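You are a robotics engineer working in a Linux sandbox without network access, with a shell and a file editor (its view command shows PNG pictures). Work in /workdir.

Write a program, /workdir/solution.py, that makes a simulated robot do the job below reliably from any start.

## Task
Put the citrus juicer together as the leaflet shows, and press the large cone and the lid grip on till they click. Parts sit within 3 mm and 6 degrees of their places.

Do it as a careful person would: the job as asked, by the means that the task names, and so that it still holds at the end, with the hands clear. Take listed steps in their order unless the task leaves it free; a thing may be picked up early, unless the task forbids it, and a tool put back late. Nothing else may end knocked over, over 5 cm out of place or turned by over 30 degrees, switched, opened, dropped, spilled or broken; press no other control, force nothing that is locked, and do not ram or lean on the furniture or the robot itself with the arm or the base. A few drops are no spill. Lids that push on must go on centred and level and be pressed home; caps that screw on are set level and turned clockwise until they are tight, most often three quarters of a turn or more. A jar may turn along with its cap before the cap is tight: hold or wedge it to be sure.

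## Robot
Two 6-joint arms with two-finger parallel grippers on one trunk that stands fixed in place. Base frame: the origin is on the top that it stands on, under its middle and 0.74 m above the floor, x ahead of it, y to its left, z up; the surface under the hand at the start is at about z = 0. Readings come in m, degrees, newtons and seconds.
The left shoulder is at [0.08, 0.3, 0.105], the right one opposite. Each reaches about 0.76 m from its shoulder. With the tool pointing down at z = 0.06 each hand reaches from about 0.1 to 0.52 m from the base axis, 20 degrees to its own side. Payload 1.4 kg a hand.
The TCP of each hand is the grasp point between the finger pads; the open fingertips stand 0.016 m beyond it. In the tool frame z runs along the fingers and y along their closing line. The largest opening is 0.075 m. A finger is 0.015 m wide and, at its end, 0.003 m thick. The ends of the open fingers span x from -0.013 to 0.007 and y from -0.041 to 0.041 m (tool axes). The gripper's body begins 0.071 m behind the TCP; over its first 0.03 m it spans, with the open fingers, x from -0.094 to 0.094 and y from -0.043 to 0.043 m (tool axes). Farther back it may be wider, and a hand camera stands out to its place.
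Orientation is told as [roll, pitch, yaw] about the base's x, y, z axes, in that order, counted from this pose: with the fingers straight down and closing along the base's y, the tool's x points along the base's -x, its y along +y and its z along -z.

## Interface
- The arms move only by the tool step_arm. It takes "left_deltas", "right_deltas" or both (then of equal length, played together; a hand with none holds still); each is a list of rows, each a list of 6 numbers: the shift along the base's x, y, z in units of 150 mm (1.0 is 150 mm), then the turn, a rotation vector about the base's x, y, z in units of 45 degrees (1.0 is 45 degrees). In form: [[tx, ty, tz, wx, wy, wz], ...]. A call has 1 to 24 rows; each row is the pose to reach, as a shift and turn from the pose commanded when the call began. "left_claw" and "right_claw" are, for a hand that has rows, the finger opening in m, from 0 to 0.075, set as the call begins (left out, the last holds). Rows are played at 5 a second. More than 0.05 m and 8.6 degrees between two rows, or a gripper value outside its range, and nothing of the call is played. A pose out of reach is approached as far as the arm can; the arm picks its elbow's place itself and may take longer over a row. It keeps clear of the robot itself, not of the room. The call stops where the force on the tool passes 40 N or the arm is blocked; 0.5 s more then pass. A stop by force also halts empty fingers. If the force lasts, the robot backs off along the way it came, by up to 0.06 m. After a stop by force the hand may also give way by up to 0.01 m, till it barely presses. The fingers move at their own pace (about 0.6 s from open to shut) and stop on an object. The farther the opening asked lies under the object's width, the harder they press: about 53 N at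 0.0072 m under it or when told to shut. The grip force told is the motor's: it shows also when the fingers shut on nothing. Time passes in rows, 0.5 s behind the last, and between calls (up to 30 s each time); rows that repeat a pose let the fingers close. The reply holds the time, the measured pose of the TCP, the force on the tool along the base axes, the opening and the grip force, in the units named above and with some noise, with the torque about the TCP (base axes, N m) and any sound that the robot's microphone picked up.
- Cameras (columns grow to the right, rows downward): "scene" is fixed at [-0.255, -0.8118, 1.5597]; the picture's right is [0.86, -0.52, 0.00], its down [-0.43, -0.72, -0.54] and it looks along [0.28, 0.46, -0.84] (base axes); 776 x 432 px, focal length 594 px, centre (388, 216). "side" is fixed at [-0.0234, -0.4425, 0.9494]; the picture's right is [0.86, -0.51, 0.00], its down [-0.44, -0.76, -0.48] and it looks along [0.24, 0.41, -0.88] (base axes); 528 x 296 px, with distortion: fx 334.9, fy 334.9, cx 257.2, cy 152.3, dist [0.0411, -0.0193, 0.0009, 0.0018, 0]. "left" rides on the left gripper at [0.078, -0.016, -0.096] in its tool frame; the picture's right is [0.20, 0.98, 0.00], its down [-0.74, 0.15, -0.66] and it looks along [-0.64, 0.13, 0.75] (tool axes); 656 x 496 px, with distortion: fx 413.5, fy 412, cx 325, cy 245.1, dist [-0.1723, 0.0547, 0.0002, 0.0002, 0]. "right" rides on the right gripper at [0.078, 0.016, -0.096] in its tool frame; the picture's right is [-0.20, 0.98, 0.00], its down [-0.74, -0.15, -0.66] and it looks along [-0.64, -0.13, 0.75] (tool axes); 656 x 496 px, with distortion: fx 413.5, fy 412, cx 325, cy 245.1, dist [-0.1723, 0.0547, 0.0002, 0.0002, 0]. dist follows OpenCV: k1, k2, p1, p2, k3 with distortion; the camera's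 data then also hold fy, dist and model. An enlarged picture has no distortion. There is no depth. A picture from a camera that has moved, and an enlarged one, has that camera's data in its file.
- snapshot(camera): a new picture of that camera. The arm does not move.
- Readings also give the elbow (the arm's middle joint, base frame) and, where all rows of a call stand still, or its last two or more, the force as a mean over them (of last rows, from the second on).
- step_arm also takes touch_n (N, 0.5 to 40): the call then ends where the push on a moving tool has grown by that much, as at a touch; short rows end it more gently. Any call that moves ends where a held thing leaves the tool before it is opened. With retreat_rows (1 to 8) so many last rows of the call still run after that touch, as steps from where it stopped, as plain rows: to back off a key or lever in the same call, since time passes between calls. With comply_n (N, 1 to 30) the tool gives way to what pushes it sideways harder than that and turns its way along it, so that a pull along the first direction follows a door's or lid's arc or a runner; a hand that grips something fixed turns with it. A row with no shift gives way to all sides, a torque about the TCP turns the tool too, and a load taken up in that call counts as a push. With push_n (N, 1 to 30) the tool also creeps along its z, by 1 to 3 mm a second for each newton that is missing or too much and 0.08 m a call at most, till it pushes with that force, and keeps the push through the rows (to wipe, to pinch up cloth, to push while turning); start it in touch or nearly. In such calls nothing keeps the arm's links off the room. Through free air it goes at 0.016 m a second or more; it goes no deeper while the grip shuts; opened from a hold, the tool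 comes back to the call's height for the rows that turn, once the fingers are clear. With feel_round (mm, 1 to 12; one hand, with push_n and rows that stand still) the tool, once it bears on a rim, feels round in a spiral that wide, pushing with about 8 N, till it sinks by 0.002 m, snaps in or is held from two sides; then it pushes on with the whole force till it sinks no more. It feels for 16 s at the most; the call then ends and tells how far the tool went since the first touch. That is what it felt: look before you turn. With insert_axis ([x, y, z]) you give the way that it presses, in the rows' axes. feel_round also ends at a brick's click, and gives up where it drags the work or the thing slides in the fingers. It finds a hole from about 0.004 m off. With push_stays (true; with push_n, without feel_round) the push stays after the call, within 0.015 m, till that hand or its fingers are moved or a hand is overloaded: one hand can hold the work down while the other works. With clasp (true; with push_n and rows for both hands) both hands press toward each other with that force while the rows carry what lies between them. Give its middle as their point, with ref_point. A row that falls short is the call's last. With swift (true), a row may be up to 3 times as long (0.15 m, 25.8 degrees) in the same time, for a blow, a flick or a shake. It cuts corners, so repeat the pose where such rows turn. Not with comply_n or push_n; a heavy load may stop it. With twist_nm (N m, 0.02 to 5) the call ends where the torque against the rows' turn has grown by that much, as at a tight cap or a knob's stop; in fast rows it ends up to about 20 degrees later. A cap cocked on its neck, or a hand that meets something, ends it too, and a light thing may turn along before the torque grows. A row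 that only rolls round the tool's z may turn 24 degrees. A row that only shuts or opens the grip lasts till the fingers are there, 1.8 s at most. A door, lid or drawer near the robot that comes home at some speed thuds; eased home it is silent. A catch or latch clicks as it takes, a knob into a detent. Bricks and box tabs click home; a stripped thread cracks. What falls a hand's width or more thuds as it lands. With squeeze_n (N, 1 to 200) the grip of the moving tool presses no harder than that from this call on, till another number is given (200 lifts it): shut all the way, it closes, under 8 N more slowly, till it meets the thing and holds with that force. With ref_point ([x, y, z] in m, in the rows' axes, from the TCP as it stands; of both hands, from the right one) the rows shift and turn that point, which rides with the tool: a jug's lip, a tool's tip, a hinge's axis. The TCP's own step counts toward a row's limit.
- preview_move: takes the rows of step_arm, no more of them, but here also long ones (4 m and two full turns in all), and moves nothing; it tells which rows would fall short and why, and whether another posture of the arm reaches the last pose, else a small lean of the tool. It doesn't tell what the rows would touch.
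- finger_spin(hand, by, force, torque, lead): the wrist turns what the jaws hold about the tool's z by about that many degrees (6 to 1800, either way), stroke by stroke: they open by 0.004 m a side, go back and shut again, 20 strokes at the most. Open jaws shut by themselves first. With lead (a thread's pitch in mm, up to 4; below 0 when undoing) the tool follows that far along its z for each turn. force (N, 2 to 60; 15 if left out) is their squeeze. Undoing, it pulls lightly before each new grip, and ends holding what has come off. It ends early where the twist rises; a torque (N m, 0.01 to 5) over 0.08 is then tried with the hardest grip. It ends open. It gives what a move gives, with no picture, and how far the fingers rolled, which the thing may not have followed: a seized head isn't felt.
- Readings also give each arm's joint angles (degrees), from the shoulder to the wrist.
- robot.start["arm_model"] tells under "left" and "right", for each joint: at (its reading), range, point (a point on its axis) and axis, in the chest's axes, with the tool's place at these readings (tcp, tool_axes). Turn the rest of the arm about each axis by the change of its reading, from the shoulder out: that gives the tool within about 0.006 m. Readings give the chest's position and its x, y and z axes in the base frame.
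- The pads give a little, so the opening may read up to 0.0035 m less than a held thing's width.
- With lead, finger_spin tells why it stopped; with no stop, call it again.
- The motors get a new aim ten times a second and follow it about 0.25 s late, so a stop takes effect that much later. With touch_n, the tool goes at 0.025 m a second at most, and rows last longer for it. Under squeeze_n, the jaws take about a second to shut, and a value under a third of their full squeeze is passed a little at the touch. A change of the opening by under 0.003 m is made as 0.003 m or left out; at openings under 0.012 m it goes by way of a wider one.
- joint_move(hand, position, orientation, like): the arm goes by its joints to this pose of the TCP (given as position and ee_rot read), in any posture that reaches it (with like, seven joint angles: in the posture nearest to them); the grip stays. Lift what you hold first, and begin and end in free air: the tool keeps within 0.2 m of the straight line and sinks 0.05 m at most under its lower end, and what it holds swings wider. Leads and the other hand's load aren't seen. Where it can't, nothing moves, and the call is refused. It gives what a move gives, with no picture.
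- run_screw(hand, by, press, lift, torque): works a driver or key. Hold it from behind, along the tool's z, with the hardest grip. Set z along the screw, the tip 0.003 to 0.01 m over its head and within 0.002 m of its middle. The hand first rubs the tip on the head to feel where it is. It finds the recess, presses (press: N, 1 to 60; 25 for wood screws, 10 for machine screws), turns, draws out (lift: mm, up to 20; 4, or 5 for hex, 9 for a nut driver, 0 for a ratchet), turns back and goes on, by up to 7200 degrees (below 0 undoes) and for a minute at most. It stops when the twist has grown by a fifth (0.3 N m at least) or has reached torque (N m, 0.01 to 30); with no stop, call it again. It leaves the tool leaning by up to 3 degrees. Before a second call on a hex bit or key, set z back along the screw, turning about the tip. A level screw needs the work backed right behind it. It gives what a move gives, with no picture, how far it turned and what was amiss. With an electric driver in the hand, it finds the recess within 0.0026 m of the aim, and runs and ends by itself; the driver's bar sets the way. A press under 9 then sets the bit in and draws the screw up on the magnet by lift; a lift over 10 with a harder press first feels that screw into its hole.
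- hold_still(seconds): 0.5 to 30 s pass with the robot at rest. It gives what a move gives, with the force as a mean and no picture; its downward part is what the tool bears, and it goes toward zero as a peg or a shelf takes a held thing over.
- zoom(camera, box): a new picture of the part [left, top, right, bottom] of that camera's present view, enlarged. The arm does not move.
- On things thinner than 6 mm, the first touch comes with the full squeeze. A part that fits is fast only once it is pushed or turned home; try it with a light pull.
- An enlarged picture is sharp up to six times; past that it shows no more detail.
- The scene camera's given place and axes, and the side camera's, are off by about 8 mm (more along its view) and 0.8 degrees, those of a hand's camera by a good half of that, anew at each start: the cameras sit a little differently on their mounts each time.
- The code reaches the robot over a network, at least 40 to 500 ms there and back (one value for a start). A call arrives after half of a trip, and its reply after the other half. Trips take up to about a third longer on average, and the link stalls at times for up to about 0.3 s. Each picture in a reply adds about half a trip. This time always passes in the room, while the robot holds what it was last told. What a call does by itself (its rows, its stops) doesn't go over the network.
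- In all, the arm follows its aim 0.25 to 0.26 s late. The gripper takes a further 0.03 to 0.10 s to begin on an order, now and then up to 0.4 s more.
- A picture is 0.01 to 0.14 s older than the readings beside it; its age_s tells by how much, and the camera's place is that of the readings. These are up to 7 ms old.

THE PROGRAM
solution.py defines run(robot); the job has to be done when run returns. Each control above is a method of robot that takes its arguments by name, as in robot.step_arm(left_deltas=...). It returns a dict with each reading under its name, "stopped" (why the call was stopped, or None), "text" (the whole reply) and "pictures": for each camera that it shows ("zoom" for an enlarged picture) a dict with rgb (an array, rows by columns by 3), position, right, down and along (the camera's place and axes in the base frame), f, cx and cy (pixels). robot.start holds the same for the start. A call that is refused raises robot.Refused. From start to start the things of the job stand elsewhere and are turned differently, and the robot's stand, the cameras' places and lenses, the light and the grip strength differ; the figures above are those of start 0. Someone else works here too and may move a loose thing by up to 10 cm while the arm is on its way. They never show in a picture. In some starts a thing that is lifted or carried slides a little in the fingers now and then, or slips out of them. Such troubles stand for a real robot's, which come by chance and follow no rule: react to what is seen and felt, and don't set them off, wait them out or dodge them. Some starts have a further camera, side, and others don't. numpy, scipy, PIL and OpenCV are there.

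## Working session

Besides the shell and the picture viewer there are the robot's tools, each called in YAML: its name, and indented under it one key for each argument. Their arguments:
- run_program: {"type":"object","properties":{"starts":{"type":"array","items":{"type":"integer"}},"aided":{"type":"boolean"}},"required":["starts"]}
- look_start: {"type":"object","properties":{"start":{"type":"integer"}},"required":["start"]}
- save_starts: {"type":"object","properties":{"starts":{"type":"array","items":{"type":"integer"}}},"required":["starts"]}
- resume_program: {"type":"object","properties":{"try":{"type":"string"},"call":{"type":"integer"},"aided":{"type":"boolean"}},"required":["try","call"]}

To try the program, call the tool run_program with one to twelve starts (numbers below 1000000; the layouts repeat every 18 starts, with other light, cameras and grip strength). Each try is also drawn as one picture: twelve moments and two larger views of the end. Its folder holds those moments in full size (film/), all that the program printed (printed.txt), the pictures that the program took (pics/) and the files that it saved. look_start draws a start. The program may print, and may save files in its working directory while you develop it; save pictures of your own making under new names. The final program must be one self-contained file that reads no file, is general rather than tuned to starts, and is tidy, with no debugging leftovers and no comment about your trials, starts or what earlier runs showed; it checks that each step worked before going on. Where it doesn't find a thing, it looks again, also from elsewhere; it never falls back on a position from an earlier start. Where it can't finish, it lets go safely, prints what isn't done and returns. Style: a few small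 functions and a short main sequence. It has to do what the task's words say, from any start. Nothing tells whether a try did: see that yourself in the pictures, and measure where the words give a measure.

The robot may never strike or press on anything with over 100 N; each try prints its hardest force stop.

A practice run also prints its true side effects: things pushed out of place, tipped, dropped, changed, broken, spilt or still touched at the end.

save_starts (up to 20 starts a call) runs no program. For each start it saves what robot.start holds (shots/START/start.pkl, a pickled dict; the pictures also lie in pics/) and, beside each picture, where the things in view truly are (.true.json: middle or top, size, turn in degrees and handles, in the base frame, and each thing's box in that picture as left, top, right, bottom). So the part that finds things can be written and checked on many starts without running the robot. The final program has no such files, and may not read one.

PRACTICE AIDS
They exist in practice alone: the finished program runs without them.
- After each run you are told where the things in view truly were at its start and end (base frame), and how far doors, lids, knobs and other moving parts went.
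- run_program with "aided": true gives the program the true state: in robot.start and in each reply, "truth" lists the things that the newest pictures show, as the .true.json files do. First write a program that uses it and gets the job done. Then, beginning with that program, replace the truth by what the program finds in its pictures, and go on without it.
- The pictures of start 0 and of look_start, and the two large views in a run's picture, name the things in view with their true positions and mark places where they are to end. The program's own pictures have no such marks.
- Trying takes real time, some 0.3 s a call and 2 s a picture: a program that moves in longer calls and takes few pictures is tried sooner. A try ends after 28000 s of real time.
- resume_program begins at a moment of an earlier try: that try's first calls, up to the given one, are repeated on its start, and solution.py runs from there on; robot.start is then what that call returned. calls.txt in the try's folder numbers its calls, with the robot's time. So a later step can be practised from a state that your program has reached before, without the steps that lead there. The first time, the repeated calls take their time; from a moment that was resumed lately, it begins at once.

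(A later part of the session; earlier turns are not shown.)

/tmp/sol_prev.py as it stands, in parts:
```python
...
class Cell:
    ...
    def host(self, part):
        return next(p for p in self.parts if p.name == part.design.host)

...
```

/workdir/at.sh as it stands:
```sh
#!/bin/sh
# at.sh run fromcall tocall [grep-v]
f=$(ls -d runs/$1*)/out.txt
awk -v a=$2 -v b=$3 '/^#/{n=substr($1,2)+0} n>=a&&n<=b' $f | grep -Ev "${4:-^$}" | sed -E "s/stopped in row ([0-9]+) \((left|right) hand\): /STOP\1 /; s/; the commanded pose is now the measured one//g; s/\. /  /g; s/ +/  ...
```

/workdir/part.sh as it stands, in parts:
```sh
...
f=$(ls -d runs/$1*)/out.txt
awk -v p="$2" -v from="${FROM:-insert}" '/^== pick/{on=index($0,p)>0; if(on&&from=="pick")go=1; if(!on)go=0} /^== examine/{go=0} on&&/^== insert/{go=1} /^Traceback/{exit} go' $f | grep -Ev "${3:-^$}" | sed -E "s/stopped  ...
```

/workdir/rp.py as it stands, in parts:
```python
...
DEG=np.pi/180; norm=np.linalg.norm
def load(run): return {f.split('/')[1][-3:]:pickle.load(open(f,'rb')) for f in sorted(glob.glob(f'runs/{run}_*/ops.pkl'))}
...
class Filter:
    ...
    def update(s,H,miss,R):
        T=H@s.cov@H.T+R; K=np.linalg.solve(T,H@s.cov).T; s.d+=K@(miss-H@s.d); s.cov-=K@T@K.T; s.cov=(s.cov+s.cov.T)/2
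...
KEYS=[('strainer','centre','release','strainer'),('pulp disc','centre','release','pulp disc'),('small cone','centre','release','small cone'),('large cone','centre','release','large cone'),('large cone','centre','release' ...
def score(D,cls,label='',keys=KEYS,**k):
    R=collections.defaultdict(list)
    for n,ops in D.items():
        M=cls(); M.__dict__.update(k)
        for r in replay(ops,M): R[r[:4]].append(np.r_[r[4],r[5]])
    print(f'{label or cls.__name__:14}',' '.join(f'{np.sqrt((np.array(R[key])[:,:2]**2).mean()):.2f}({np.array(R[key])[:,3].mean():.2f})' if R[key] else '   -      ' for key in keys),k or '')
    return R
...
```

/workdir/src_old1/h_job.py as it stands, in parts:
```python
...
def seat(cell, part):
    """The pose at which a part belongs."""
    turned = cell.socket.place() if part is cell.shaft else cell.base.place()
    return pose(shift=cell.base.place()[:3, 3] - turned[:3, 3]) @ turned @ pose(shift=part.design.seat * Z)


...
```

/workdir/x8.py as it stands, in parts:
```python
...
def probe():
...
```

```bash
cd /workdir && cat > t73.py <<'E'
from rp import *
D=load('037'); print(' '*14,' '.join(f'{k[0][:5]}/{k[3][:4]:4}' for k in KEYS))
SEAT={'shaft':.055,'jug':.0553,'collar':.1022,'strainer':.1195,'pulp disc':.1232,'small cone':.1394,'large cone':.1433,'lid':.1525,'lid grip':.2135}
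class V(Model):
    drag=0; flat=False; cen=.001; seat=None; host=None; shaft=None; tie=None; shaftdrag=0
    def widen(s,slots,spread,keep,who):
        n=s.names.get(int(slots[0])//6*6) 
        if who[0]=='centre' and len(slots)==6 and spread[0]==.001:
            spread=np.r_[s.cen,s.cen,0 if s.flat else s.cen,spread[3:]]
        if who[0]=='hover' and len(slots)==6 and spread[0]==.002 and s.host is not None:
            spread=np.r_[s.host[0],s.host[0],s.host[1],s.host[2]*DEG,s.host[2]*DEG,2*DEG]
        if who[0]=='hover' and len(slots)==3 and s.shaft is not None:
            spread=np.r_[s.shaft,s.shaft,2]*DEG
        s.F.widen(slots,spread,keep)
    def event(s,w,probe):
        F=s.F
        if w[0] in('lower','release') and s.drag and s.part in('pulp disc','small cone','large cone','lid','lid grip'):
            F.widen(F.slots['strainer'][:2],s.drag)
        if w[0] in('lower','release') and s.shaftdrag and s.part!='shaft':
            F.widen(F.slots['shaft'][3:5],s.shaftdrag*DEG)
        if w[0]=='inserted' and s.seat:
            n=' '.join(w[1:]); p=probe.get(n)
            if p is None: return
            rel=p['rel']; ax=rel[:3,2]; miss=np.r_[SEAT[n]-rel[2,3],np.cross(ax,[0,0,1])[:2]]
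            F.update(p['J'][2:5].astype(float),miss,np.diag(np.r_[s.seat[0],[s.seat[1]*DEG]*2]**2))
            if s.tie:
                F.update(p['J'][:2].astype(float),-p['est'][:2],np.eye(2)*s.tie**2)
score(D,V); score(D,V,flat=True); score(D,V,flat=True,cen=.0005); score(D,V,flat=True,cen=.002)
for d in (.0005,.001): score(D,V,flat=True,drag=d)
score(D,V,host=(.001,.0003,.5)); score(D,V,host=(.0005,.0003,.5))
score(D,V,seat=(.0005,.7)); score(D,V,seat=(.0005,.7),flat=True,host=(.001,.0003,.5))
for d in (.0005,.001): score(D,V,seat=(.0005,.7),flat=True,host=(.001,.0003,.5),drag=d)
score(D,V,shaft=.2); score(D,V,shaft=1); score(D,V,shaftdrag=.5)
score(D,V,seat=(1,100),tie=.001)
E
python t73.py
```

```text
               strai/stra pulp /pulp small/smal large/larg large/stra lid/lid  lid g/lid  large/larg large/stra
V              0.65(0.59) 0.54(0.63) 0.83(0.54) 0.69(0.73) 0.64(0.63) 0.52(0.68) 0.63(0.84) 0.71(0.91) 0.64(0.61) 
V              0.65(0.59) 0.54(0.63) 0.83(0.54) 0.69(0.72) 0.63(0.61) 0.52(0.67) 0.64(0.84) 0.71(0.91) 0.63(0.59) {'flat': True}
V              0.65(0.59) 0.54(0.63) 0.83(0.54) 0.73(0.66) 0.70(0.52) 0.53(0.65) 0.69(0.77) 0.73(0.89) 0.70(0.51) {'flat': True, 'cen': 0.0005}
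V              0.65(0.59) 0.54(0.63) 0.83(0.54) 0.68(0.76) 0.59(0.67) 0.52(0.69) 0.60(0.89) 0.70(0.91) 0.60(0.64) {'flat': True, 'cen': 0.002}
V              0.65(0.59) 0.57(0.70) 0.66(0.62) 0.53(0.80) 0.47(0.71) 0.47(0.74) 0.59(0.87) 0.57(0.95) 0.47(0.85) {'flat': True, 'drag': 0.0005}
V              0.65(0.59) 0.60(0.76) 0.64(0.64) 0.49(0.86) 0.44(0.79) 0.47(0.78) 0.58(0.90) 0.54(0.99) 0.44(1.26) {'flat': True, 'drag': 0.001}
V              0.65(0.59) 0.54(0.63) 0.83(0.54) 0.69(0.72) 0.63(0.62) 0.52(0.67) 0.63(0.83) 0.70(0.91) 0.63(0.60) {'host': (0.001, 0.0003, 0.5)}
V              0.65(0.59) 0.54(0.63) 0.83(0.54) 0.69(0.71) 0.62(0.61) 0.53(0.65) 0.64(0.83) 0.70(0.90) 0.63(0.59) {'host': (0.0005, 0.0003, 0.5)}
V              0.65(0.59) 0.59(0.63) 0.82(0.54) 0.69(0.73) 0.64(0.63) 0.50(0.67) 0.63(0.84) 0.66(0.82) 0.63(0.61) {'seat': (0.0005, 0.7)}
V              0.65(0.59) 0.59(0.63) 0.82(0.54) 0.69(0.71) 0.63(0.61) 0.51(0.66) 0.64(0.83) 0.66(0.81) 0.63(0.58) {'seat': (0.0005, 0.7), 'flat': True, 'host': (0.001, 0.0003, 0.5)}
V              0.65(0.59) 0.61(0.69) 0.67(0.61) 0.55(0.78) 0.49(0.70) 0.48(0.72) 0.59(0.86) 0.53(0.86) 0.49(0.84) {'seat': (0.0005, 0.7), 'flat': True, 'host': (0.001, 0.0003, 0.5), 'drag': 0.0005}
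V              0.65(0.59) 0.63(0.75) 0.65(0.64) 0.52(0.83) 0.46(0.76) 0.48(0.76) 0.57(0.89) 0.51(0.90) 0.47(1.24) {'seat': (0.0005, 0.7), 'flat': True, 'host': (0.001, 0.0003, 0.5), 'drag': 0.001}
V              0.65(0.59) 0.55(0.60) 0.86(0.52) 0.72(0.72) 0.66(0.62) 0.54(0.67) 0.64(0.84) 0.74(0.90) 0.67(0.60) {'shaft': 0.2}
V              0.66(0.59) 0.53(0.65) 0.81(0.55) 0.68(0.73) 0.62(0.63) 0.51(0.68) 0.63(0.84) 0.69(0.91) 0.63(0.62) {'shaft': 1}
V              0.66(0.59) 0.53(0.64) 0.81(0.55) 0.67(0.73) 0.62(0.63) 0.51(0.68) 0.63(0.84) 0.69(0.91) 0.62(0.61) {'shaftdrag': 0.5}
V              0.65(0.59) 0.52(0.59) 0.81(0.51) 0.70(0.71) 0.63(0.60) 0.52(0.61) 0.65(0.79) 0.72(0.63) 0.64(0.56) {'seat': (1, 100), 'tie': 0.001}
```

```bash
cd /workdir && cat > t74.py <<'E'
from rp import *
D=load('037'); print(' '*14,' '.join(f'{k[0][:5]}/{k[3][:4]:4}' for k in KEYS))
LATE=('pulp disc','small cone','large cone','lid','lid grip')
class V(Model):
    at={}; each=0; old=False; shaft=0; eachph=('centre',); full=False
    def widen(s,slots,spread,keep,who):
        if who[0]=='centre' and len(slots)==6 and spread[0]==.001 and not s.old: return
        s.F.widen(slots,spread,keep)
    def drag(s,d):
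        if s.part in LATE:
            if s.full: s.F.widen(s.F.slots['strainer'],[d,d,d,0,0,0])
            else: s.F.widen(s.F.slots['strainer'][:2],d)
        if s.shaft and s.part!='shaft': s.F.widen(s.F.slots['shaft'][3:5],s.shaft*d/.065)
    def event(s,w,probe):
        if w[0] in s.at: s.drag(s.at[w[0]])
    def nudged(s):
        if s.each and s.phase in s.eachph: s.drag(s.each)
m=.001
score(D,V,at=dict(lower=m,centre=m,release=m)); score(D,V,at=dict(lower=m,centre=m)); score(D,V,at=dict(centre=m));score(D,V,at=dict(centre=2*m))
score(D,V,at=dict(lower=m,centre=m),each=.0005);score(D,V,at=dict(lower=m,centre=m),each=.001)
score(D,V,at=dict(lower=m,centre=m,release=m),each=.001)
score(D,V,at=dict(lower=m,centre=m,release=m),each=.001,full=True)
score(D,V,at=dict(lower=m,centre=m,release=m),each=.001,shaft=.5)
score(D,V,at=dict(lower=m,centre=m,release=m),each=.001,shaft=1)
for e in (.0003,.0005,.001):
  score(D,V,each=e,eachph=('lower','twist','press','centre','release'))
  score(D,V,each=e,eachph=('line_up','lower','twist','press','centre','release'))
E
python t74.py
```

```text
               strai/stra pulp /pulp small/smal large/larg large/stra lid/lid  lid g/lid  large/larg large/stra
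V              0.65(0.59) 0.62(0.77) 0.64(0.65) 0.49(0.86) 0.44(0.79) 0.47(0.78) 0.58(0.90) 0.54(0.99) 0.44(1.26) {'at': {'lower': 0.001, 'centre': 0.001, 'release': 0.001}}
V              0.65(0.59) 0.62(0.77) 0.64(0.64) 0.52(0.78) 0.46(0.69) 0.49(0.72) 0.59(0.87) 0.56(0.93) 0.45(0.66) {'at': {'lower': 0.001, 'centre': 0.001}}
V              0.65(0.59) 0.59(0.66) 0.64(0.62) 0.53(0.75) 0.48(0.65) 0.49(0.70) 0.60(0.85) 0.56(0.92) 0.48(0.63) {'at': {'centre': 0.001}}
V              0.65(0.59) 0.59(0.66) 0.64(0.63) 0.52(0.78) 0.45(0.70) 0.49(0.71) 0.58(0.89) 0.55(0.93) 0.44(0.67) {'at': {'centre': 0.002}}
V              0.65(0.59) 0.67(0.78) 0.67(0.66) 0.53(0.80) 0.53(0.80) 0.40(0.76) 0.59(0.90) 0.56(0.94) 0.50(0.77) {'at': {'lower': 0.001, 'centre': 0.001}, 'each': 0.0005}
V              0.65(0.59) 0.68(0.79) 0.68(0.67) 0.53(0.81) 0.56(0.93) 0.38(0.78) 0.60(0.90) 0.56(0.95) 0.52(0.90) {'at': {'lower': 0.001, 'centre': 0.001}, 'each': 0.001}
V              0.65(0.59) 0.68(0.79) 0.67(0.67) 0.51(0.88) 0.53(1.00) 0.40(0.82) 0.60(0.92) 0.54(0.99) 0.50(1.40) {'at': {'lower': 0.001, 'centre': 0.001, 'release': 0.001}, 'each': 0.001}
V              0.65(0.59) 0.68(0.79) 0.67(0.68) 0.51(0.89) 0.54(1.02) 0.41(0.83) 0.60(0.94) 0.54(1.00) 0.51(1.41) {'at': {'lower': 0.001, 'centre': 0.001, 'release': 0.001}, 'each': 0.001, 'full': True}
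V              0.66(0.59) 0.67(0.80) 0.67(0.68) 0.51(0.88) 0.54(1.00) 0.40(0.82) 0.61(0.92) 0.54(1.00) 0.50(1.40) {'at': {'lower': 0.001, 'centre': 0.001, 'release': 0.001}, 'each': 0.001, 'shaft': 0.5}
V              0.66(0.59) 0.67(0.80) 0.67(0.69) 0.51(0.88) 0.54(1.01) 0.40(0.82) 0.61(0.92) 0.54(1.00) 0.50(1.40) {'at': {'lower': 0.001, 'centre': 0.001, 'release': 0.001}, 'each': 0.001, 'shaft': 1}
V              0.65(0.59) 0.63(0.73) 0.66(0.64) 0.52(0.81) 0.52(0.76) 0.42(0.76) 0.60(0.87) 0.56(0.96) 0.50(0.90) {'each': 0.0003, 'eachph': ('lower', 'twist', 'press', 'centre', 'release')}
V              0.65(0.59) 0.65(0.77) 0.66(0.65) 0.52(0.82) 0.50(0.78) 0.42(0.77) 0.59(0.89) 0.55(0.96) 0.48(0.91) {'each': 0.0003, 'eachph': ('line_up', 'lower', 'twist', 'press', 'centre', 'release')}
V              0.65(0.59) 0.66(0.78) 0.66(0.66) 0.51(0.87) 0.51(0.87) 0.40(0.80) 0.59(0.91) 0.54(0.99) 0.48(1.21) {'each': 0.0005, 'eachph': ('lower', 'twist', 'press', 'centre', 'release')}
V              0.65(0.59) 0.69(0.82) 0.66(0.67) 0.51(0.87) 0.50(0.88) 0.40(0.80) 0.59(0.93) 0.54(0.99) 0.47(1.21) {'each': 0.0005, 'eachph': ('line_up', 'lower', 'twist', 'press', 'centre', 'release')}
V              0.65(0.59) 0.68(0.82) 0.66(0.68) 0.50(0.92) 0.51(1.05) 0.41(0.84) 0.60(0.95) 0.54(1.02) 0.48(2.01) {'each': 0.001, 'eachph': ('lower', 'twist', 'press', 'centre', 'release')}
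V              0.65(0.59) 0.71(0.85) 0.67(0.68) 0.50(0.92) 0.51(1.05) 0.42(0.84) 0.60(0.95) 0.54(1.02) 0.48(2.01) {'each': 0.001, 'eachph': ('line_up', 'lower', 'twist', 'press', 'centre', 'release')}
```

```bash
cd /workdir && grep -n "collar" runs/037_start229/out.txt | grep -E "plan|misfit" ; awk '/== plan collar/{f=1} /== plan strainer/{f=0} f' runs/037_start229/out.txt | awk '/== insert/{f=1} f' | grep -v " jug:" | sed -E "s/\. /  /g; s/ +/ /g; s/\[ /[/g; s/ \]/]/g; s/ n[0-9]+ inn/ inn/; s/ sd [0-9.]+//" | cut -c1-150 | head -75
```

```text
272:== plan collar left tilt 29.9 to None
332:   misfit collar 53.1 [ 3.6  3.5 52.1] [-2.3 -1.1]
363:   misfit collar 53.5 [ 1.8  1.9 52.4] [-2.3 -1.3]
390:   misfit collar 0.7 [ 0.7 -0.1  0.5] [-0.5 -0.1]
414:   misfit collar 0.3 [0.2 0.2 0.1] [0.5 0.1]
== insert left
#177 t445 l n15 [387.5 70.5 231.2] F [-2 2 -3] w 43.9 
#178 t448 l n15 [423.4 14.3 202.3] F [0 0 0] w 43.9 load [0.7 0.5 184.3] [-0.6 0.2] 
#179 t454 r n22 [308.5 -79.4 264.8] F [0 1 -1] w 74.9 
 p75 r base: ok 0.63 inn [-0.4 -0.5 0.4] 0.1 err [-1.9 1.2 -0.7] tilt 0.2/0 true [0 0 -0.1] est [0 0.]
 p76 l shaft: ok 0.73 inn [-0.2 0.1 -0.1] 0.3 err [-2 1.8 0] tilt 0.2/0 true [0 0 54.5] est [-0 0.4] yaw 3.5/-119.0
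 p76 l collar: ok 0.87 inn [0 0 0.3] 0.2 err [-1.2 1.3 -0.3] tilt 0.4/0 true [1 1 183.1] est [1.7 0.6]
 p77 r shaft: ok 0.80 inn [-0 -0.4 0.4] 0.1 err [-2 1.9 0] tilt 0.2/0 true [0 0 54.5] est [-0.1 0.4] yaw 3.7/-119.0
 p77 r collar: ok 0.92 inn [0.8 -0.1 0.4] 0.4 err [-1.9 1.7 0] tilt 0.5/0 true [1 1 183.1] est [1 1.]
== line_up left 
 p78 l shaft: ok 0.75 inn [-0.1 0.2 -0.1] 0.3 err [-2 1.9 0] tilt 0.2/0 true [0 0 54.5] est [-0.1 0.4] yaw 3.5/-119.0
 p78 l collar: ok 0.88 inn [-0 -0.1 0.8] 0.1 err [-1.8 1.7 0] tilt 0.4/0 true [1 1 183.1] est [1 1.]
 p79 r shaft: ok 0.79 inn [-0 -0.2 0.3] 0.0 err [-2 1.9 -0] tilt 0.3/0 true [0 0 54.5] est [-0.1 0.4] yaw 3.5/-119.0
 p79 r collar: ok 0.89 inn [0.2 -0.2 0.5] 0.3 err [-1.9 1.8 0] tilt 0.5/0 true [1 1 183.1] est [0.9 1.1]
#185 t459 l n10 [422.4 14.6 172.8] F [4 -4 3] w 43.9 load [-1.1 1.3 155.1] [0.4 -0.3] 
#186 t461 l n7 [422.5 14.7 176.3] F [0 1 -1] w 43.9 load [-0.8 1.1 158.7] [-0.3 0.3] 
#187 t463 l n7 [422.9 15.9 176.6] F [4 -3 3] w 43.9 load [-0.4 2.3 159] [-0.3 0.3] 
#188 t465 l n7 [422.9 16 176.6] F [3 -2 1] w 43.9 load [-0.4 2.4 159] [-0.2 0.3] 
#189 t467 l n7 [422.8 16.1 176.7] F [-1 0 -2] w 43.9 load [-0.5 2.5 159.1] [-0.3 0.3] 
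#190 t469 l n7 [422.5 16.5 176] F [3 -3 2] w 43.9 load [-0.8 3 158.3] [-0.1 0.2] 
 p80 l shaft: ok 0.88 inn [0.2 0 0] 0.2 err [-1.9 1.9 -0] tilt 0.3/0 true [0 0 54.5] est [-0 0.5] yaw 3.5/-119.0
 p80 l collar: ok 0.87 inn [-0 -0 0.7] 0.1 err [-2.8 2.1 -0.6] tilt 0.2/0 true [0 2 157.1] est [-1 2.6]
 p81 r shaft: ok 0.92 inn [0.1 -0 0.2] 0.1 err [-1.9 1.9 -0] tilt 0.3/0 true [0 0 54.5] est [-0 0.5] yaw 3.5/-119.0
 p81 r collar: ok 0.91 inn [-0.4 -0 0.6] 0.2 err [-2.5 2 -0.7] tilt 0.2/0 true [0 2 157.1] est [-0.7 2.4]
#193 t472 l n8 [422.1 16.6 175.5] F [2 -2 2] w 43.9 load [-1 3 157.7] [0 0.1] 
#194 t474 l n7 [421.8 16.7 175.2] F [3 -3 2] w 43.9 load [-1.3 3.1 157.4] [0 0.1] 
#195 t477 l n8 [421.3 17 174.7] F [3 -2 2] w 43.9 load [-1.7 3.5 156.9] [0.1 -0] 
#196 t479 l n8 [421.3 17.1 174.9] F [4 -2 1] w 43.9 load [-1.7 3.6 157.1] [0.1 -0] 
#197 t481 l n8 [421.3 17.1 175] F [4 -3 2] w 43.9 load [-1.8 3.5 157.2] [0.1 0.1] 
#198 t483 l n8 [421.3 17.1 175.2] F [4 -3 3] w 43.9 load [-1.8 3.5 157.4] [0.1 0.1] 
== lower left 
#199 t486 l n8 [421.3 16.3 172.6] F [-2 1 0] w 43.9 load [-1.8 2.8 154.8] [0.2 -0.1] 
#200 t488 l n9 [426.1 11.2 171.8] F [2 -2 5] w 43.9 load [3.6 -2.9 154.2] [-1.9 1.6] 
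 p82 l shaft: ok 0.65 inn [-1 -0.2 0.5] 0.5 err [-4.9 3.9 0] tilt 0.3/4 true [3 -2 54.5] est [-0.1 0.4] yaw 3.5/-117.0
 p82 l collar: ok 0.88 inn [0 -0.1 0.3] 0.1 err [-1.6 2 -0.8] tilt 2.6/3 true [5 -2 154.1] est [5.1 -1.7]
 p83 r shaft: NO 0.24 inn [0.4 -0.1 -0] 0.0 err [-4.9 3.9 0] tilt 0.3/4 true [3 -2 54.5] est [-0.1 0.4] yaw 3.5/-117.0
 p83 r collar: ok 0.92 inn [0.1 0.2 0.3] 0.3 err [-1.6 2.1 -0.6] tilt 2.6/3 true [5 -2 154.1] est [5.1 -1.7]
 misfit collar 53.1 [3.6 3.5 52.1] [-2.3 -1.1]
== line_up left 
 p84 l shaft: ok 0.66 inn [-0.5 -0.1 0.5] 0.5 err [-5.1 3.9 0] tilt 0.2/4 true [3 -2 54.5] est [-0.2 0.4] yaw 3.6/-117.0
 p84 l collar: ok 0.87 inn [0 -0 0.2] 0.0 err [-1.7 2.2 -0.6] tilt 2.6/3 true [5 -2 154.1] est [5.1 -1.6]
 SURPRISE 36
 p85 r shaft: NO 0.76 inn [-1.9 0.2 0.2] 1.3 err [-4.1 2.9 0] tilt 0.2/3 true [2 -1 54.5] est [-0.2 0.4] yaw 3.6/-117.0
 p85 r collar: ok 0.90 inn [0 -0.2 0.2] 0.3 err [-0.8 2.3 1.3] tilt 2.6/2 true [4 -2 152.1] est [5 -1.6]
#205 t492 l n7 [420.5 15.7 179.8] F [0 0 -1] w 43.9 load [-2.2 1.8 162] [-0.6 0.8] 
 p86 l shaft: ok 0.87 inn [0.3 0 0.5] 0.2 err [-3 1.9 0] tilt 0.3/1 true [1 0 54.5] est [-0.1 0.4] yaw 3.6/-117.0
 p86 l collar: ok 0.87 inn [0 0 0.2] 0.1 err [-1.9 2.5 -0.4] tilt 0.9/1 true [-2 1 161.1] est [-2 1.9]
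 p87 r shaft: ok 0.91 inn [-0.8 0 0.3] 0.9 err [-3 1.7 -0] tilt 0.2/1 true [1 0 54.5] est [-0 0.3] yaw 3.7/-117.0
 p87 r collar: ok 0.90 inn [0.2 0 0.4] 0.4 err [-2.3 2.5 -0.2] tilt 1.0/1 true [-2 1 161.1] est [-2.2 2]
#208 t495 l n7 [420.5 16 179.5] F [0 0 0] w 43.9 load [-2.2 2.5 161.7] [-0.6 0.7] 
#209 t497 l n7 [420.6 16.2 179.5] F [0 0 -1] w 43.9 load [-2.1 2.7 161.7] [-0.5 0.6] 
#210 t499 l n7 [420.7 16.3 179.4] F [0 -1 0] w 43.9 load [-2 2.8 161.6] [-0.5 0.6] 
#211 t501 l n7 [420.7 16.4 179.3] F [0 -1 0] w 43.9 load [-1.9 2.9 161.5] [-0.5 0.6] 
#212 t503 l n7 [420.7 16.4 179.2] F [0 0 0] w 43.9 load [-2 2.9 161.4] [-0.5 0.6] 
#213 t505 l n7 [420.7 16.5 179.1] F [0 0 0] w 43.9 load [-1.9 3 161.3] [-0.5 0.6] 
== lower left 
#214 t508 l n12 [421.6 15.4 173.2] F [0 1 0] w 43.9 load [-1.2 2 155.3] [-0 0.2] 
#215 t510 l n9 [425.1 12.7 171.9] F [-1 1 2] w 43.9 load [2.8 -1.3 154.3] [-2.1 1.6] 
 p88 l shaft: ok 0.78 inn [0.3 -0 0.8] 0.1 err [-5 3.7 -0] tilt 0.2/4 true [3 -2 54.5] est [0 0.4] yaw 3.7/-117.0
 p88 l collar: ok 0.88 inn [-0 -0 0.4] 0.1 err [-2.5 2.5 -0.7] tilt 2.7/3 true [4 -2 154.1] est [3.4 -1.2]
 p89 r shaft: ok 0.89 inn [-0.8 0.1 0.2] 0.8 err [-3.1 2.5 -0.1] tilt 0.1/1 true [1 -1 54.5] est [0.1 0.3] yaw 3.7/-117.0
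 p89 r collar: ok 0.87 inn [0.8 0.1 0.1] 0.2 err [-2.4 2.6 -0.3] tilt 2.7/3 true [3 -2 154.1] est [2.7 -0.8]
 misfit collar 53.5 [1.8 1.9 52.4] [-2.3 -1.3]
== line_up left 
 p90 l shaft: ok 0.89 inn [-0.3 0.5 0.2] 0.3 err [-3.2 2.4 -0] tilt 0.1/1 true [1 -1 54.5] est [0.1 0.3] yaw 3.7/-117.0
 p90 l collar: ok 0.86 inn [-0 -0.1 0.9] 0.2 err [-2.7 2.9 -0.6] tilt 2.5/3 true [3 -2 154.1] est [2.6 -0.6]
 p91 r shaft: ok 0.92 inn [-0.4 0 0.2] 0.8 err [-3.3 2.3 -0.1] tilt 0.1/1 true [1 -1 54.5] est [0.1 0.2] yaw 3.8/-117.0
 p91 r collar: ok 0.88 inn [-0.1 0 0.4] 0.3 err [-2.7 2.7 -0.6] tilt 2.5/3 true [3 -2 154.1] est [2.6 -0.6]
#220 t514 l n7 [421.3 14 180.5] F [-4 3 -2] w 43.9 load [-1.2 0.8 162.9] [-0.9 1] 
#221 t516 l n7 [421.7 14.3 180.3] F [0 0 0] w 43.9 load [-0.8 1.1 162.7] [-0.9 1] 
#222 t518 l n7 [421.7 14.4 180.1] F [1 0 0] w 43.9 load [-0.8 1.2 162.5] [-0.9 0.9] 
 p92 l shaft: ok 0.87 inn [0.2 0 0.1] 0.1 err [-2.2 1.2 -0.1] tilt 0.1/0 true [0 0 54.5] est [0.2 0.3] yaw 3.7/-117.0
 p92 l collar: ok 0.87 inn [0 -0.1 0.6] 0.1 err [-3 2.1 -0.4] tilt 1.2/1 true [0 0 161.1] est [-0.7 0.9]
 p93 r shaft: ok 0.93 inn [0.8 -0.1 0.2] 0.3 err [-2 1.5 -0.1] tilt 0.1/0 true [0 0 54.5] est [0.1 0.3] yaw 3.8/-117.0
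 p93 r collar: ok 0.87 inn [-0.3 0.1 0.5] 0.3 err [-2.4 2.1 -0.5] tilt 1.3/1 true [0 0 161.1] est [-0.3 0.8]
```

```bash
cd /workdir && W=150 ./at.sh 037_start230 478 500; echo; W=150 ./at.sh 036_start222 503 517;  echo; W=150 ./at.sh 036_start222 38 53
```

```text
#478 t1020 r n22 [288.2 -386.9 295.8] F [0 0 0] w 74.9 
#479 t1026 l n23 [233.4 104.9 287.5] F [-1 1 -3] w 51.8 
#480 t1031 l n23 [488.6 -173.6 60.5] F [3 -4 0] w 51.8 
 p208 l lid grip: ok 0.84 inn [-0.5 4 0.4] 1.0 err [-4 -5.1 1] tilt 0.6/0
#482 t1034 l n8 [488.2 -171.5 41.2] F [4 -6 0] w 51.8 
#483 t1036 l n8 [487.5 -171.5 40.2] F [6 -7 2] w 51.8 
#484 t1038 l n8 [489.8 -173.6 49.7] F [3 -3 0] w 51.8 
 p209 l lid grip: ok 0.79 inn [0.6 1 -0.5] 0.3 err [-4 -5 1.3] tilt 0.7/0
#486 t1041 l n7 [486.2 -170.5 27.6] F [2 -2 0] w 51.8 
 p210 l lid grip: ok 0.68 inn [0.3 0.5 -1.2] 0.3 err [-4.1 -4.8 1.5] tilt 0.8/0
#488 t1043 l n7 [488.6 -171.2 27.8] F [4 -6 1] w 51.8 
#489 t1045 l n7 [487.2 -170.8 26.5] F [0 -1 1] w 51.8 
#490 t1047 l n7 [488.6 -172.2 30.3] F [4 -4 1] w 51.8 
#491 t1050 l n8 [488.2 -172.5 30.2] F [3 -4 0] w 51.8 
#492 t1052 l n8 [488.3 -171.9 29.9] F [2 -3 0] w 51.8 
#493 t1054 l n8 [487.1 -170.8 26.6] F [1 -1 0] w 51.8 
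#494 t1056 l n9 [488.2 -170.7 54.4] F [-1 1 -2] w 51.8 
!! SETBACK something keeps the fingers from the lid grip
== seek 
== examine lid grip
#495 t1060 l n11 [441.4 -125.4 97.1] F [1 -1 0] w 51.8 
#496 t1062 l n6 [441.6 -125.2 97.1] F [4 -4 1] w 74.9 
 p211 l lid grip: ok 0.82 inn [0 0 0.] 0.0 err [-4 -3.8 2.6] tilt 0.7/0
 detect left lid grip False 0.82
== plan lid grip left tilt 45.5 to None
== pick left lid grip 
#498 t1069 l n11 [489.2 -173.6 72.3] F [2 -2 2] w 51.8 
 p212 l lid grip: ok 0.85 inn [-0 0.7 -0.3] 0.3 err [-3.4 -4.2 0.5] tilt 0.7/0
#500 t1072 l n10 [488.7 -172.2 49.5] F [-2 1 -1] w 51.8 
 p213 l lid grip: ok 0.79 inn [-0.3 0.6 -0.6] 0.1 err [-3.6 -4.1 0.7] tilt 0.7/0

#504 t994 l n10 [407.9 -205.9 40.5] F [4 -5 0] w 52.0 
#505 t996 l n8 [408.3 -207.1 44.6] F [0 -1 0] w 52.0 
#506 t998 l n7 [408.5 -207.7 48.4] F [1 -1 0] w 52.0 
 p195 l lid grip: ok 0.78 inn [-1.8 1.3 -2] 0.3 err [1.9 0.6 2] tilt 0.7/0
#508 t1001 l n7 [408.7 -208.5 36.4] F [4 -6 1] w 52.0 
 p196 l lid grip: ok 0.72 inn [-0.7 0.3 -1.6] 0.0 err [1.6 0.6 2.2] tilt 0.7/0
#510 t1003 l n7 [407.6 -207.4 39] F [-2 3 0] w 52.0 
#511 t1005 l n7 [408.3 -208.4 36.4] F [-1 1 0] w 52.0 
#512 t1007 l n6 [408 -207.9 36.2] F [-1 3 -1] w 52.0 
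#513 t1009 l n6 [408.6 -208.7 42.9] F [-5 7 -2] w 52.0 
#514 t1011 l n8 [408.1 -208.5 28.3] F [0 0 -1] w 52.0 
#515 t1013 l n7 [407.2 -207.5 28.1] F [-2 4 -2] w 52.0 
#516 t1015 l n9 [407.3 -208.6 62.7] F [-5 6 -1] w 52.0 
!! SETBACK something keeps the fingers from the lid grip
== seek 
== examine lid grip
#517 t1020 l n17 [235.6 51.1 293.2] F [1 -1 3] w 52.0 

#39 t115 r n13 [245.1 281.4 161.5] F [0 -8 -2] w 31.6 
 p21 r shaft: ok 0.64 inn [0.9 2.5 2] 0.9 err [2.8 2.8 1.9] tilt 1.8/0 yaw 28.8/-91.0
#41 t118 r n10 [243.1 279.9 132.2] F [1 2 0] w 31.6 
#42 t120 r n7 [243.7 280.2 137.9] F [1 4 2] w 31.6 
 p22 r shaft: ok 0.73 inn [-0.7 0.5 0.5] 0.4 err [2.9 2.9 2.1] tilt 1.8/0 yaw 28.2/-91.0
#44 t123 r n10 [243 279.8 94.9] F [1 2 0] w 31.6 
 p23 r shaft: ok 0.62 inn [0.8 1.7 1.2] 0.2 err [2.8 3.2 2.5] tilt 1.8/0 yaw 28.0/-91.0
#46 t125 r n7 [243.1 281.2 94.8] F [2 5 1] w 31.6 
#47 t127 r n7 [243.9 281.1 95.1] F [1 4 0] w 31.6 
#48 t129 r n7 [242.9 281.4 96.5] F [-1 2 -1] w 31.6 
#49 t131 r n7 [242.7 281.5 97.2] F [-1 -2 -1] w 31.6 
#50 t133 r n8 [242.9 281.5 97.5] F [0 -4 -1] w 31.6 
#51 t136 r n8 [243 281.5 97.8] F [0 -3 -1] w 31.6 
#52 t139 r n12 [243.6 281.9 152.2] F [0 2 2] w 31.6 
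!! SETBACK something keeps the fingers from the shaft
== seek 
== examine shaft
#53 t142 r n13 [202.2 166.3 170.4] F [-2 0 -2] w 31.6 
```

View /workdir/runs/037_start232/film.png

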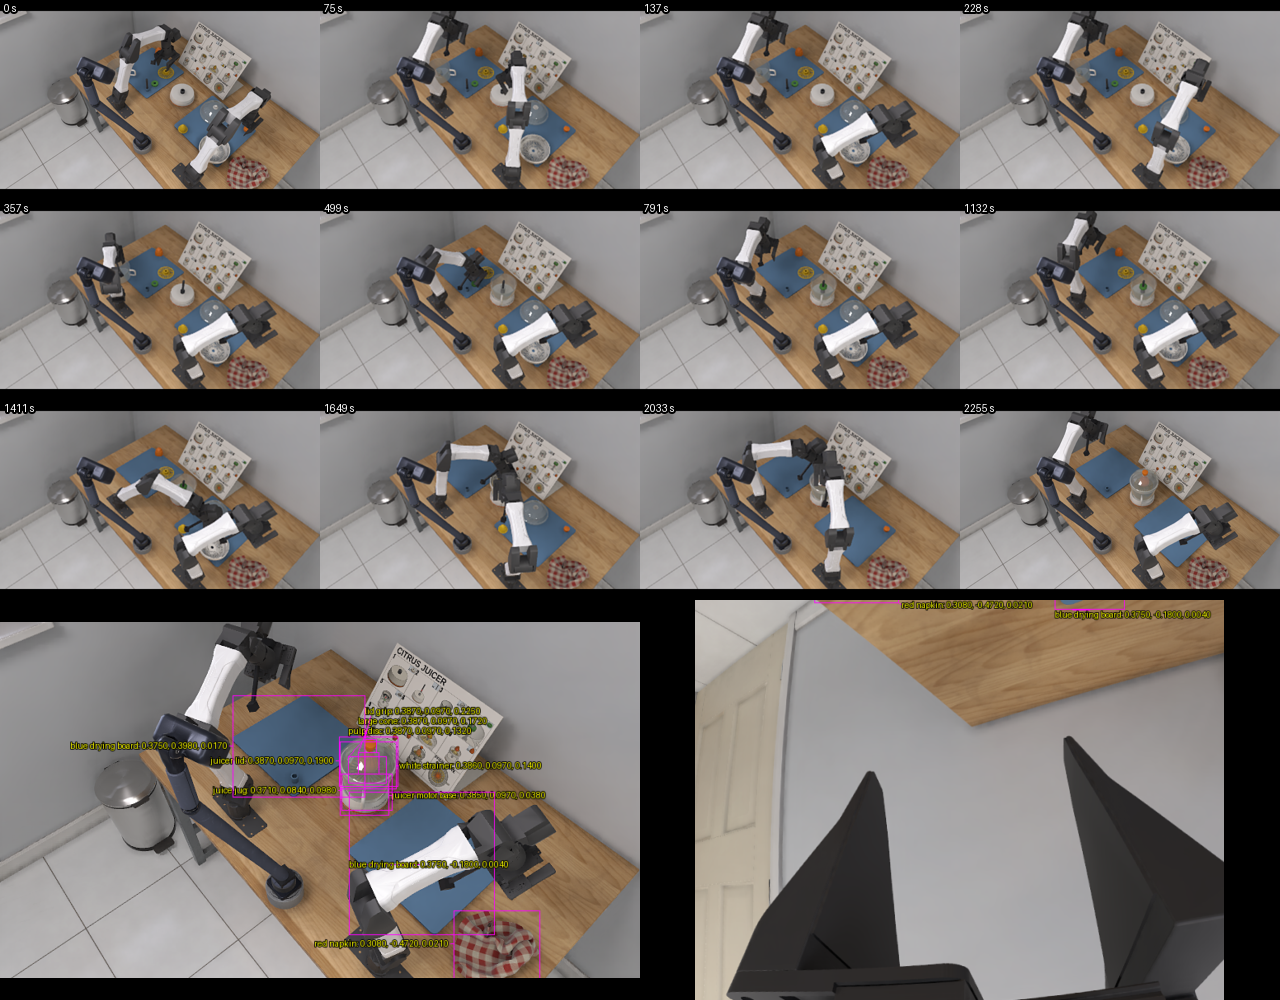

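```bash
cd /workdir && W=140 ./at.sh 037_start232 216 452 "^#" | grep -vE "p[0-9]+ . (base|jug|handle|socket|fingers)" | cut -c1-140 | uniq -c | sed -E 's/^ +1 //' | head -120; python - <<'E'
import pickle
L=pickle.load(open('/workdir/runs/037_start232/log.pkl','rb')); last=None
for e in L:
    if e[0]=='call':
        for t in e[4].get('truth') or []:
            if t['name']=='white strainer' and 215<e[1]<470:
                k=(tuple(round(x,2) for x in t['centre']),t['tilt']//10)
                if k!=last: print(e[1],t['centre'],t['tilt']); last=k
E
sed -n '1,/^def marker/p' src/g_*.py
```

```text
 p95 r strainer: ok 0.74 inn [0.5 0.3 -0.8] 0.3 err [8.9 -4.2 1] tilt 0.4/0
 p96 r strainer: ok 0.69 inn [0.1 1.2 -0.7] 0.9 err [8.3 -4.3 0.6] tilt 1.0/1
== insert right
!! SETBACK the strainer slipped out
== seek 
 p97 l large cone: ok 0.91 inn [-0.4 -3.3 0.2] 0.5 err [16.1 -5 -1.4] tilt 0.4/0
 detect left strainer False False
 p98 r lid: ok 0.50 inn [-0.7 -0.4 -0.4] 1.5 err [12 -6.1 -1.2] tilt 0.8/0
 p98 r lid grip: ok 0.78 inn [0.6 3.9 0.6] 1.2 err [9.4 -7.8 -1] tilt 1.5/0
 p98 r strainer: ok 0.69 inn [0 0 0.] 0.0 err [296.1 -124.8 8.3] tilt 13.5/0
 detect right strainer False 0.69
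== examine strainer
 detect right strainer False False
 p100 r lid grip: ok 0.90 inn [0.8 1.2 -5.7] 0.2 err [8.5 -7.5 -0.2] tilt 1.6/0
 detect right strainer False False
!! SETBACK the strainer is not where it was
== seek 
 p101 l large cone: ok 0.92 inn [-0.1 -1 1.8] 0.5 err [16 -4.9 -1.3] tilt 0.3/0
 detect left strainer False False
 p102 r lid grip: ok 0.90 inn [-0.6 1.9 -3.2] 0.2 err [8.1 -7.6 0] tilt 1.6/0
 detect right strainer False False
 p103 r lid grip: ok 0.89 inn [1.8 0.8 -2.8] 0.2 err [8 -7.4 0.2] tilt 1.6/0
 detect right strainer False False
 detect scene strainer False False
 p108 r pulp disc: ok 0.61 inn [0.8 -0.6 0.3] 0.3 err [14.6 -5.3 -0.9] tilt 0.4/0
 p108 r small cone: ok 0.78 inn [0 0.1 0.2] 0.4 err [9.8 -4.6 1.1] tilt 0.4/0
 p108 r large cone: ok 0.63 inn [-0.3 -0.4 1.1] 0.2 err [16.1 -5.1 -1.4] tilt 0.4/0
 p108 r lid: ok 0.57 inn [-0.1 0 0.8] 0.7 err [12.6 -5.6 -1.7] tilt 0.7/0
 detect right strainer False False
 detect scene strainer False False
 p113 l small cone: ok 0.85 inn [0.2 -0.6 0.4] 0.2 err [9.9 -4.6 1] tilt 0.5/0
 p113 l lid: ok 0.45 inn [-2.1 0.1 -0.5] 0.8 err [11.7 -6 -0.8] tilt 0.5/0
 p113 l lid grip: ok 0.48 inn [1.4 0.1 1.1] 0.2 err [7.6 -7.2 0.2] tilt 1.6/0
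 detect left strainer False False
 detect scene strainer False False
 p118 r lid: ok 0.55 inn [1 -0.2 1.2] 0.4 err [11.6 -5.6 -0.6] tilt 0.5/0
 detect right strainer False False
 detect scene strainer False False
 p123 l pulp disc: ok 0.85 inn [-0.3 0 0.6] 0.2 err [14.9 -5.3 -0.7] tilt 0.4/0
 p123 l large cone: ok 0.85 inn [1.2 0.2 1.8] 0.1 err [16.6 -5 -1.3] tilt 0.4/0
 p123 l lid: ok 0.43 inn [-0.7 -0.1 -0.4] 0.2 err [11.2 -5.7 -0.4] tilt 0.4/0
 detect left strainer False False
 detect scene strainer False False
 p128 r lid grip: ok 0.86 inn [0.9 -1.1 0] 0.4 err [7.6 -6.7 0.3] tilt 1.5/0
 detect right strainer False False
 detect scene strainer False False
 p133 l pulp disc: ok 0.84 inn [-0.6 -2.6 -2.1] 0.3 err [14.9 -5.5 -0.8] tilt 0.4/0
 detect left strainer False False
 detect scene strainer False False
 p138 r lid grip: ok 0.84 inn [-0.2 -1.1 0.9] 0.4 err [7.7 -7 0.3] tilt 1.5/0
 detect right strainer False False
 detect scene strainer False False
 p143 l pulp disc: ok 0.85 inn [0.9 -1.1 -0.1] 0.3 err [14.9 -5.5 -0.8] tilt 0.3/0
 detect left strainer False False
 detect scene strainer False False
 p148 l pulp disc: ok 0.84 inn [0.1 -0.1 0.2] 0.1 err [14.9 -5.4 -0.8] tilt 0.3/0
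 detect left strainer True False
 detect right strainer True False
 p150 r lid grip: ok 0.91 inn [0.7 0.8 -1.6] 0.2 err [7.6 -6.9 0.4] tilt 1.5/0
 detect right strainer True False
 detect scene strainer True False
 p155 r pulp disc: ok 0.62 inn [0.2 -0.3 0.3] 0.2 err [14.9 -5.5 -0.8] tilt 0.3/0
 p155 r small cone: ok 0.77 inn [0.1 0.1 -0.1] 0.2 err [10.3 -4.3 1] tilt 0.5/0
 p155 r large cone: ok 0.63 inn [-0.6 -0.3 0.9] 0.2 err [16.7 -5.1 -1.5] tilt 0.4/0
 p155 r lid: ok 0.57 inn [-0.4 -0.2 1.1] 0.5 err [11.3 -5.9 -0.4] tilt 0.4/0
 p155 r strainer: ok 0.60 inn [0 0 0.] 0.0 err [175.3 754.3 9.6] tilt 16.8/0
 detect right strainer True 0.6
== examine strainer
 detect left strainer False False
 p157 l large cone: ok 0.90 inn [0.7 -0.2 1] 0.5 err [16.7 -4.9 -1.5] tilt 0.4/0
 detect left strainer False False
!! SETBACK the strainer is not where it was
== seek 
 p158 l large cone: ok 0.89 inn [-0.2 -0.1 0.7] 0.4 err [16.7 -4.9 -1.5] tilt 0.3/0
 detect left strainer False False
 detect right strainer False False
 p160 l pulp disc: ok 0.83 inn [-0.1 -0.4 -0.5] 0.0 err [14.9 -5.5 -0.7] tilt 0.3/0
 p160 l large cone: ok 0.91 inn [-0.9 0.9 0.8] 0.3 err [16.6 -5 -1.4] tilt 0.3/0
 detect left strainer False False
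 detect scene strainer False False
 p165 r pulp disc: ok 0.63 inn [0.3 -0.2 0.2] 0.2 err [14.8 -5.5 -0.7] tilt 0.3/0
 p165 r small cone: ok 0.80 inn [0.1 -0 0.1] 0.2 err [10.3 -4.4 1.1] tilt 0.5/0
 p165 r large cone: ok 0.64 inn [-0.4 -0.2 0.6] 0.2 err [16.6 -5.1 -1.5] tilt 0.4/0
 p165 r lid: ok 0.58 inn [-0.4 -0.1 1.1] 0.4 err [11.3 -5.9 -0.4] tilt 0.4/0
 detect right strainer False False
 detect scene strainer False False
 p170 l small cone: ok 0.83 inn [0.2 0.1 0.7] 0.1 err [10.3 -4.3 1] tilt 0.5/0
 p170 l lid: ok 0.47 inn [-0.3 -0.2 0.5] 0.5 err [11.2 -5.8 -0.4] tilt 0.3/0
 p170 l lid grip: ok 0.45 inn [0.8 0.5 0.5] 0.0 err [7.8 -6.6 0.3] tilt 1.5/0
 detect left strainer False False
 detect scene strainer False False
 p175 r lid: ok 0.55 inn [0.6 -0.3 1.2] 0.1 err [11.2 -5.5 -0.4] tilt 0.3/0
 detect right strainer False False
 detect scene strainer False False
 p180 l pulp disc: ok 0.85 inn [-0.2 0.2 0.6] 0.1 err [14.7 -5.2 -0.6] tilt 0.3/0
 p180 l large cone: ok 0.86 inn [0.8 0.1 1.3] 0.1 err [16.5 -4.8 -1.4] tilt 0.4/0
 p180 l lid: ok 0.44 inn [-0.5 -0.2 0.2] 0.3 err [11.1 -5.5 -0.3] tilt 0.3/0
 detect left strainer False False
 detect scene strainer False False
 p185 r lid grip: ok 0.87 inn [2 -1.5 -0.8] 0.3 err [7.9 -6.4 0.3] tilt 1.5/0
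 detect right strainer False False
 detect scene strainer False False
 p190 l pulp disc: ok 0.82 inn [0.2 -1.1 -0.6] 0.1 err [14.7 -5.2 -0.7] tilt 0.3/0
 detect left strainer False False
 detect scene strainer False False
 p195 r lid: ok 0.58 inn [0.2 -1.4 0.4] 0.3 err [11.2 -5.5 -0.3] tilt 0.2/0
 p195 r lid grip: ok 0.86 inn [-0.2 0.7 1] 0.2 err [8.4 -6.2 0.3] tilt 1.5/0
 detect right strainer False False
 detect scene strainer False False
 p200 l pulp disc: ok 0.85 inn [0.3 -0.9 0.1] 0.2 err [14.7 -4.9 -0.7] tilt 0.3/0
 detect left strainer False False
 detect scene strainer False False
 p205 l pulp disc: ok 0.85 inn [0.1 -0.1 0.3] 0.1 err [14.7 -4.9 -0.7] tilt 0.3/0
 detect left strainer True False
 detect right strainer True False
 p207 l pulp disc: ok 0.85 inn [0.1 0.3 0.1] 0.1 err [14.7 -4.9 -0.7] tilt 0.3/0
 p207 l large cone: ok 0.90 inn [-0.6 0.4 1] 0.3 err [16.5 -4.3 -1.4] tilt 0.4/0
 detect left strainer True False
 detect scene strainer True False
 p212 r pulp disc: ok 0.61 inn [0.5 -0.7 0.2] 0.3 err [14.7 -4.9 -0.7] tilt 0.3/0
216 [0.263, -0.27, 0.028] 0
221 [0.264, -0.27, 0.061] 1
223 [0.262, -0.253, 0.028] 0
425 [0.261, -0.251, 0.048] 2
427 [0.265, -0.261, 0.028] 0
465 [0.264, -0.258, 0.028] 0
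466 [0.263, -0.257, 0.05] 1
468 [0.372, -0.027, 0.237] 8
469 [0.381, 0.101, 0.194] 1
# ---------------------------------------------------------------- finding the parts

TILE = np.column_stack(grid(np.arange(-.05, .05, .003), np.arange(-.05, .05, .003), [0]))
TABLE = np.column_stack(grid(np.arange(.1, .61, .1), np.arange(-.6, .71, .1), [BOARD / 2]))
PATCH = np.column_stack(grid(np.linspace(-.11, .11, 5), np.linspace(-.11, .11, 5), [BOARD]))
FAR = .6  # the leaflet's drawings look like parts that lie farther ahead than this
LOOKOUT = np.radians([0, -20, 100, 84, 90, 0])


def rests(shape, tilts, step):
    """The poses in which a shape lies at these tilts, toward bearings so many degrees apart."""
    return [shape.resting(tilt, bearing) for tilt in tilts
            for bearing in np.arange(0, 360 if .1 < tilt < 3 else 1, step) * DEG]


def sightings(view, shape, fallen):
    """The poses on the table at which a shape best matches a view, a few for each way in which it may lie."""
    probes = shape.middle(np.eye(4)) + .6 * shape.radius * np.array([X, Y, -X, -Y, 0 * X])
    kinds = [(rests(shape, [tilt], 20), []) for tilt in ([0, 15 * DEG, *shape.tilts()] if fallen else [0])]
    for centre in TABLE[view.frames(TABLE + probes[-1], .05)]:
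        places = centre + TILE
        places = places[view.tinted(shape, view.project(places[:, None] + probes)).mean(1) > .4]
        if len(places) and view.shows(shape.sample(pose(shift=places.mean(0)))).mean() > .4:
            for poses, found in kinds:
                for rest in poses:
                    scores = view.matches(shape, pose(shift=places.mean(0)) @ rest, places - places.mean(0))
                    found += [(scores[i], pose(shift=places[i]) @ rest) for i in peaks(scores, places, .012, 2)]
    return [at for _, found in kinds for _, at in sorted(found, key=lambda sighting: -sighting[0])[:4]]


def rivals(cell, part, at):
    """The parts that are thought to be where this part would be."""
    return [p for p in [cell.base, *cell.steps, cell.holder] if p.known and p is not part and p.carrier is None
            and norm(p.middle() - part.shape.middle(at)) < .6 * (p.shape.radius + part.shape.radius)]


def has_boss(view, at):
    """Whether the picture shows the base's dark boss on its light top."""
    boss, top = (view.sample(view.project(apply(at, Shape.ring(r, z, 12, 0)[None, :, :3])))
                 for r, z in ((.009, .075), (.04, .0553)))
    return np.median(boss) < .6 * np.median(top)


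def detect(eye, views, part, fallen, hints=()):
    """Seek a part on the table, and take the best fit that has its colour and no better explanation."""
    cell, shape, fits = eye.cell, part.shape, []
    for view in views:
        eye.aim(view, part)
        for guess in [*hints, *sightings(view, shape, fallen or bool(shape.tint))]:
            found = fit(view, shape, guess, view.along(shape, guess, .006, .025))
            overlap, upright = view.overlap(shape, found.at), 1 + .1 * np.digitize(found.at[2, 2], (.9, .99))
            expected = any(norm(shape.middle(found.at) - shape.middle(hint)) < .01 for hint in hints[:1])
            least = shape.sure + (-.04 if shape.tint and overlap > .7 else 0 if expected else .08)
            if (found.score > least and overlap > .4 and view.shows(shape.sample(found.at)).mean() > .6
                    and (fallen or expected or shape.middle(found.at)[0] < FAR)
                    and all(p.trust < found.score for p in rivals(cell, part, found.at))
                    and (shape is not BASE or has_boss(view, found.at))):
                fits.append(((found.score * overlap) ** 3 * found.edges * upright, found))
    if fits:
        found = max(fits, key=lambda rated: rated[0])[1]
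        for rival in rivals(cell, part, found.at):
            rival.forget()
        part.local, part.trust = found.at, found.score
        part.unsettle(.1, .3, keep=0)
        eye.absorb(part, found)
        part.lies_at(*(0, .0005, .2 * DEG) if part is cell.base else (BOARD / 2, .004))


def scan(eye, wanted=(), fallen=False):
    """Look over the table. Measure the parts that are known, and seek the wanted ones that are not."""
    cell = eye.cell
    strips = [np.column_stack(grid([.1, .58], [y - .2, y + .2], [0, .05])) for y in (-.38, -.1, .18, .46)]
    views = [eye.picture(points) for points in ([None] if eye.carrier else strips)]
    for view, part in itertools.product(views, [cell.base, *cell.steps, cell.holder]):
        if eye.carrier and part.known and part.carrier is None and part.shape is not HOLDER:
            eye.aim(view, part)
            if view.shows(part.sample()).mean() > .8:
                eye.measure(view, part)
    for part in sorted(wanted, key=lambda p: -p.shape.sure):
        if not part.known:
            detect(eye, views, part, fallen)


def lookouts(cell, wanted):
    """The cameras one after another, each brought to a place from which it looks over the table."""
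    yield from (arm.eye for arm in cell.arms)
    for part in wanted:
        if not part.known and part.last_seen is not None:
            with contextlib.suppress(Setback):
                yield inspect(cell, PATCH + part.last_seen[:3, 3] * [1, 1, 0], slope=65 * DEG, distance=.35)
    for arm in cell.arms:
        park(arm)
    yield cell.scene
    for heading, arm in itertools.product((-55, -20, 30, 0), cell.arms[::-1]):
        with contextlib.suppress(Setback):
            park(cell.other(arm))
            travel(arm, arm.turned(LOOKOUT, heading * DEG))
        yield from (arm.eye, cell.scene)


def seek(cell, wanted):
    """Look for parts from one place after another till they are found."""
    for fallen in (False, True):
        eyes = lookouts(cell, wanted)
        while not all(part.known for part in wanted) and (eye := next(eyes, None)):
            scan(eye, wanted, fallen)
    for part in wanted:
        if not part.known:
            raise Setback(f'the {part.name} is nowhere to be seen')


def examine(cell, part):
    """Look closely at a part on the table, and find out anew how it lies and how it is turned."""
    eye = inspect(cell, part.sample(), part, distance=.2 + 1.5 * part.shape.size)
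    if part is cell.shaft:
        eye.find_turn(part, 60 * DEG)
        return
    view = eye.picture(eye.surround(part, .015))
    eye.aim(view, part)
    hints = [part.place(), *likely_shifts(view, part.shape, part.place(), .03, np.array([X, Y]))]
    part.forget()
    detect(eye, [view], part, part.last_seen[2, 2] < .9, hints)
    if not part.known:
        scan(eye, [part])
        raise Setback(f'the {part.name} is not where it was')
    if part is cell.jug:
        cell.handle.local = np.eye(4)
        eye.find_turn(cell.handle, 360 * DEG)


def marker(cell):
```

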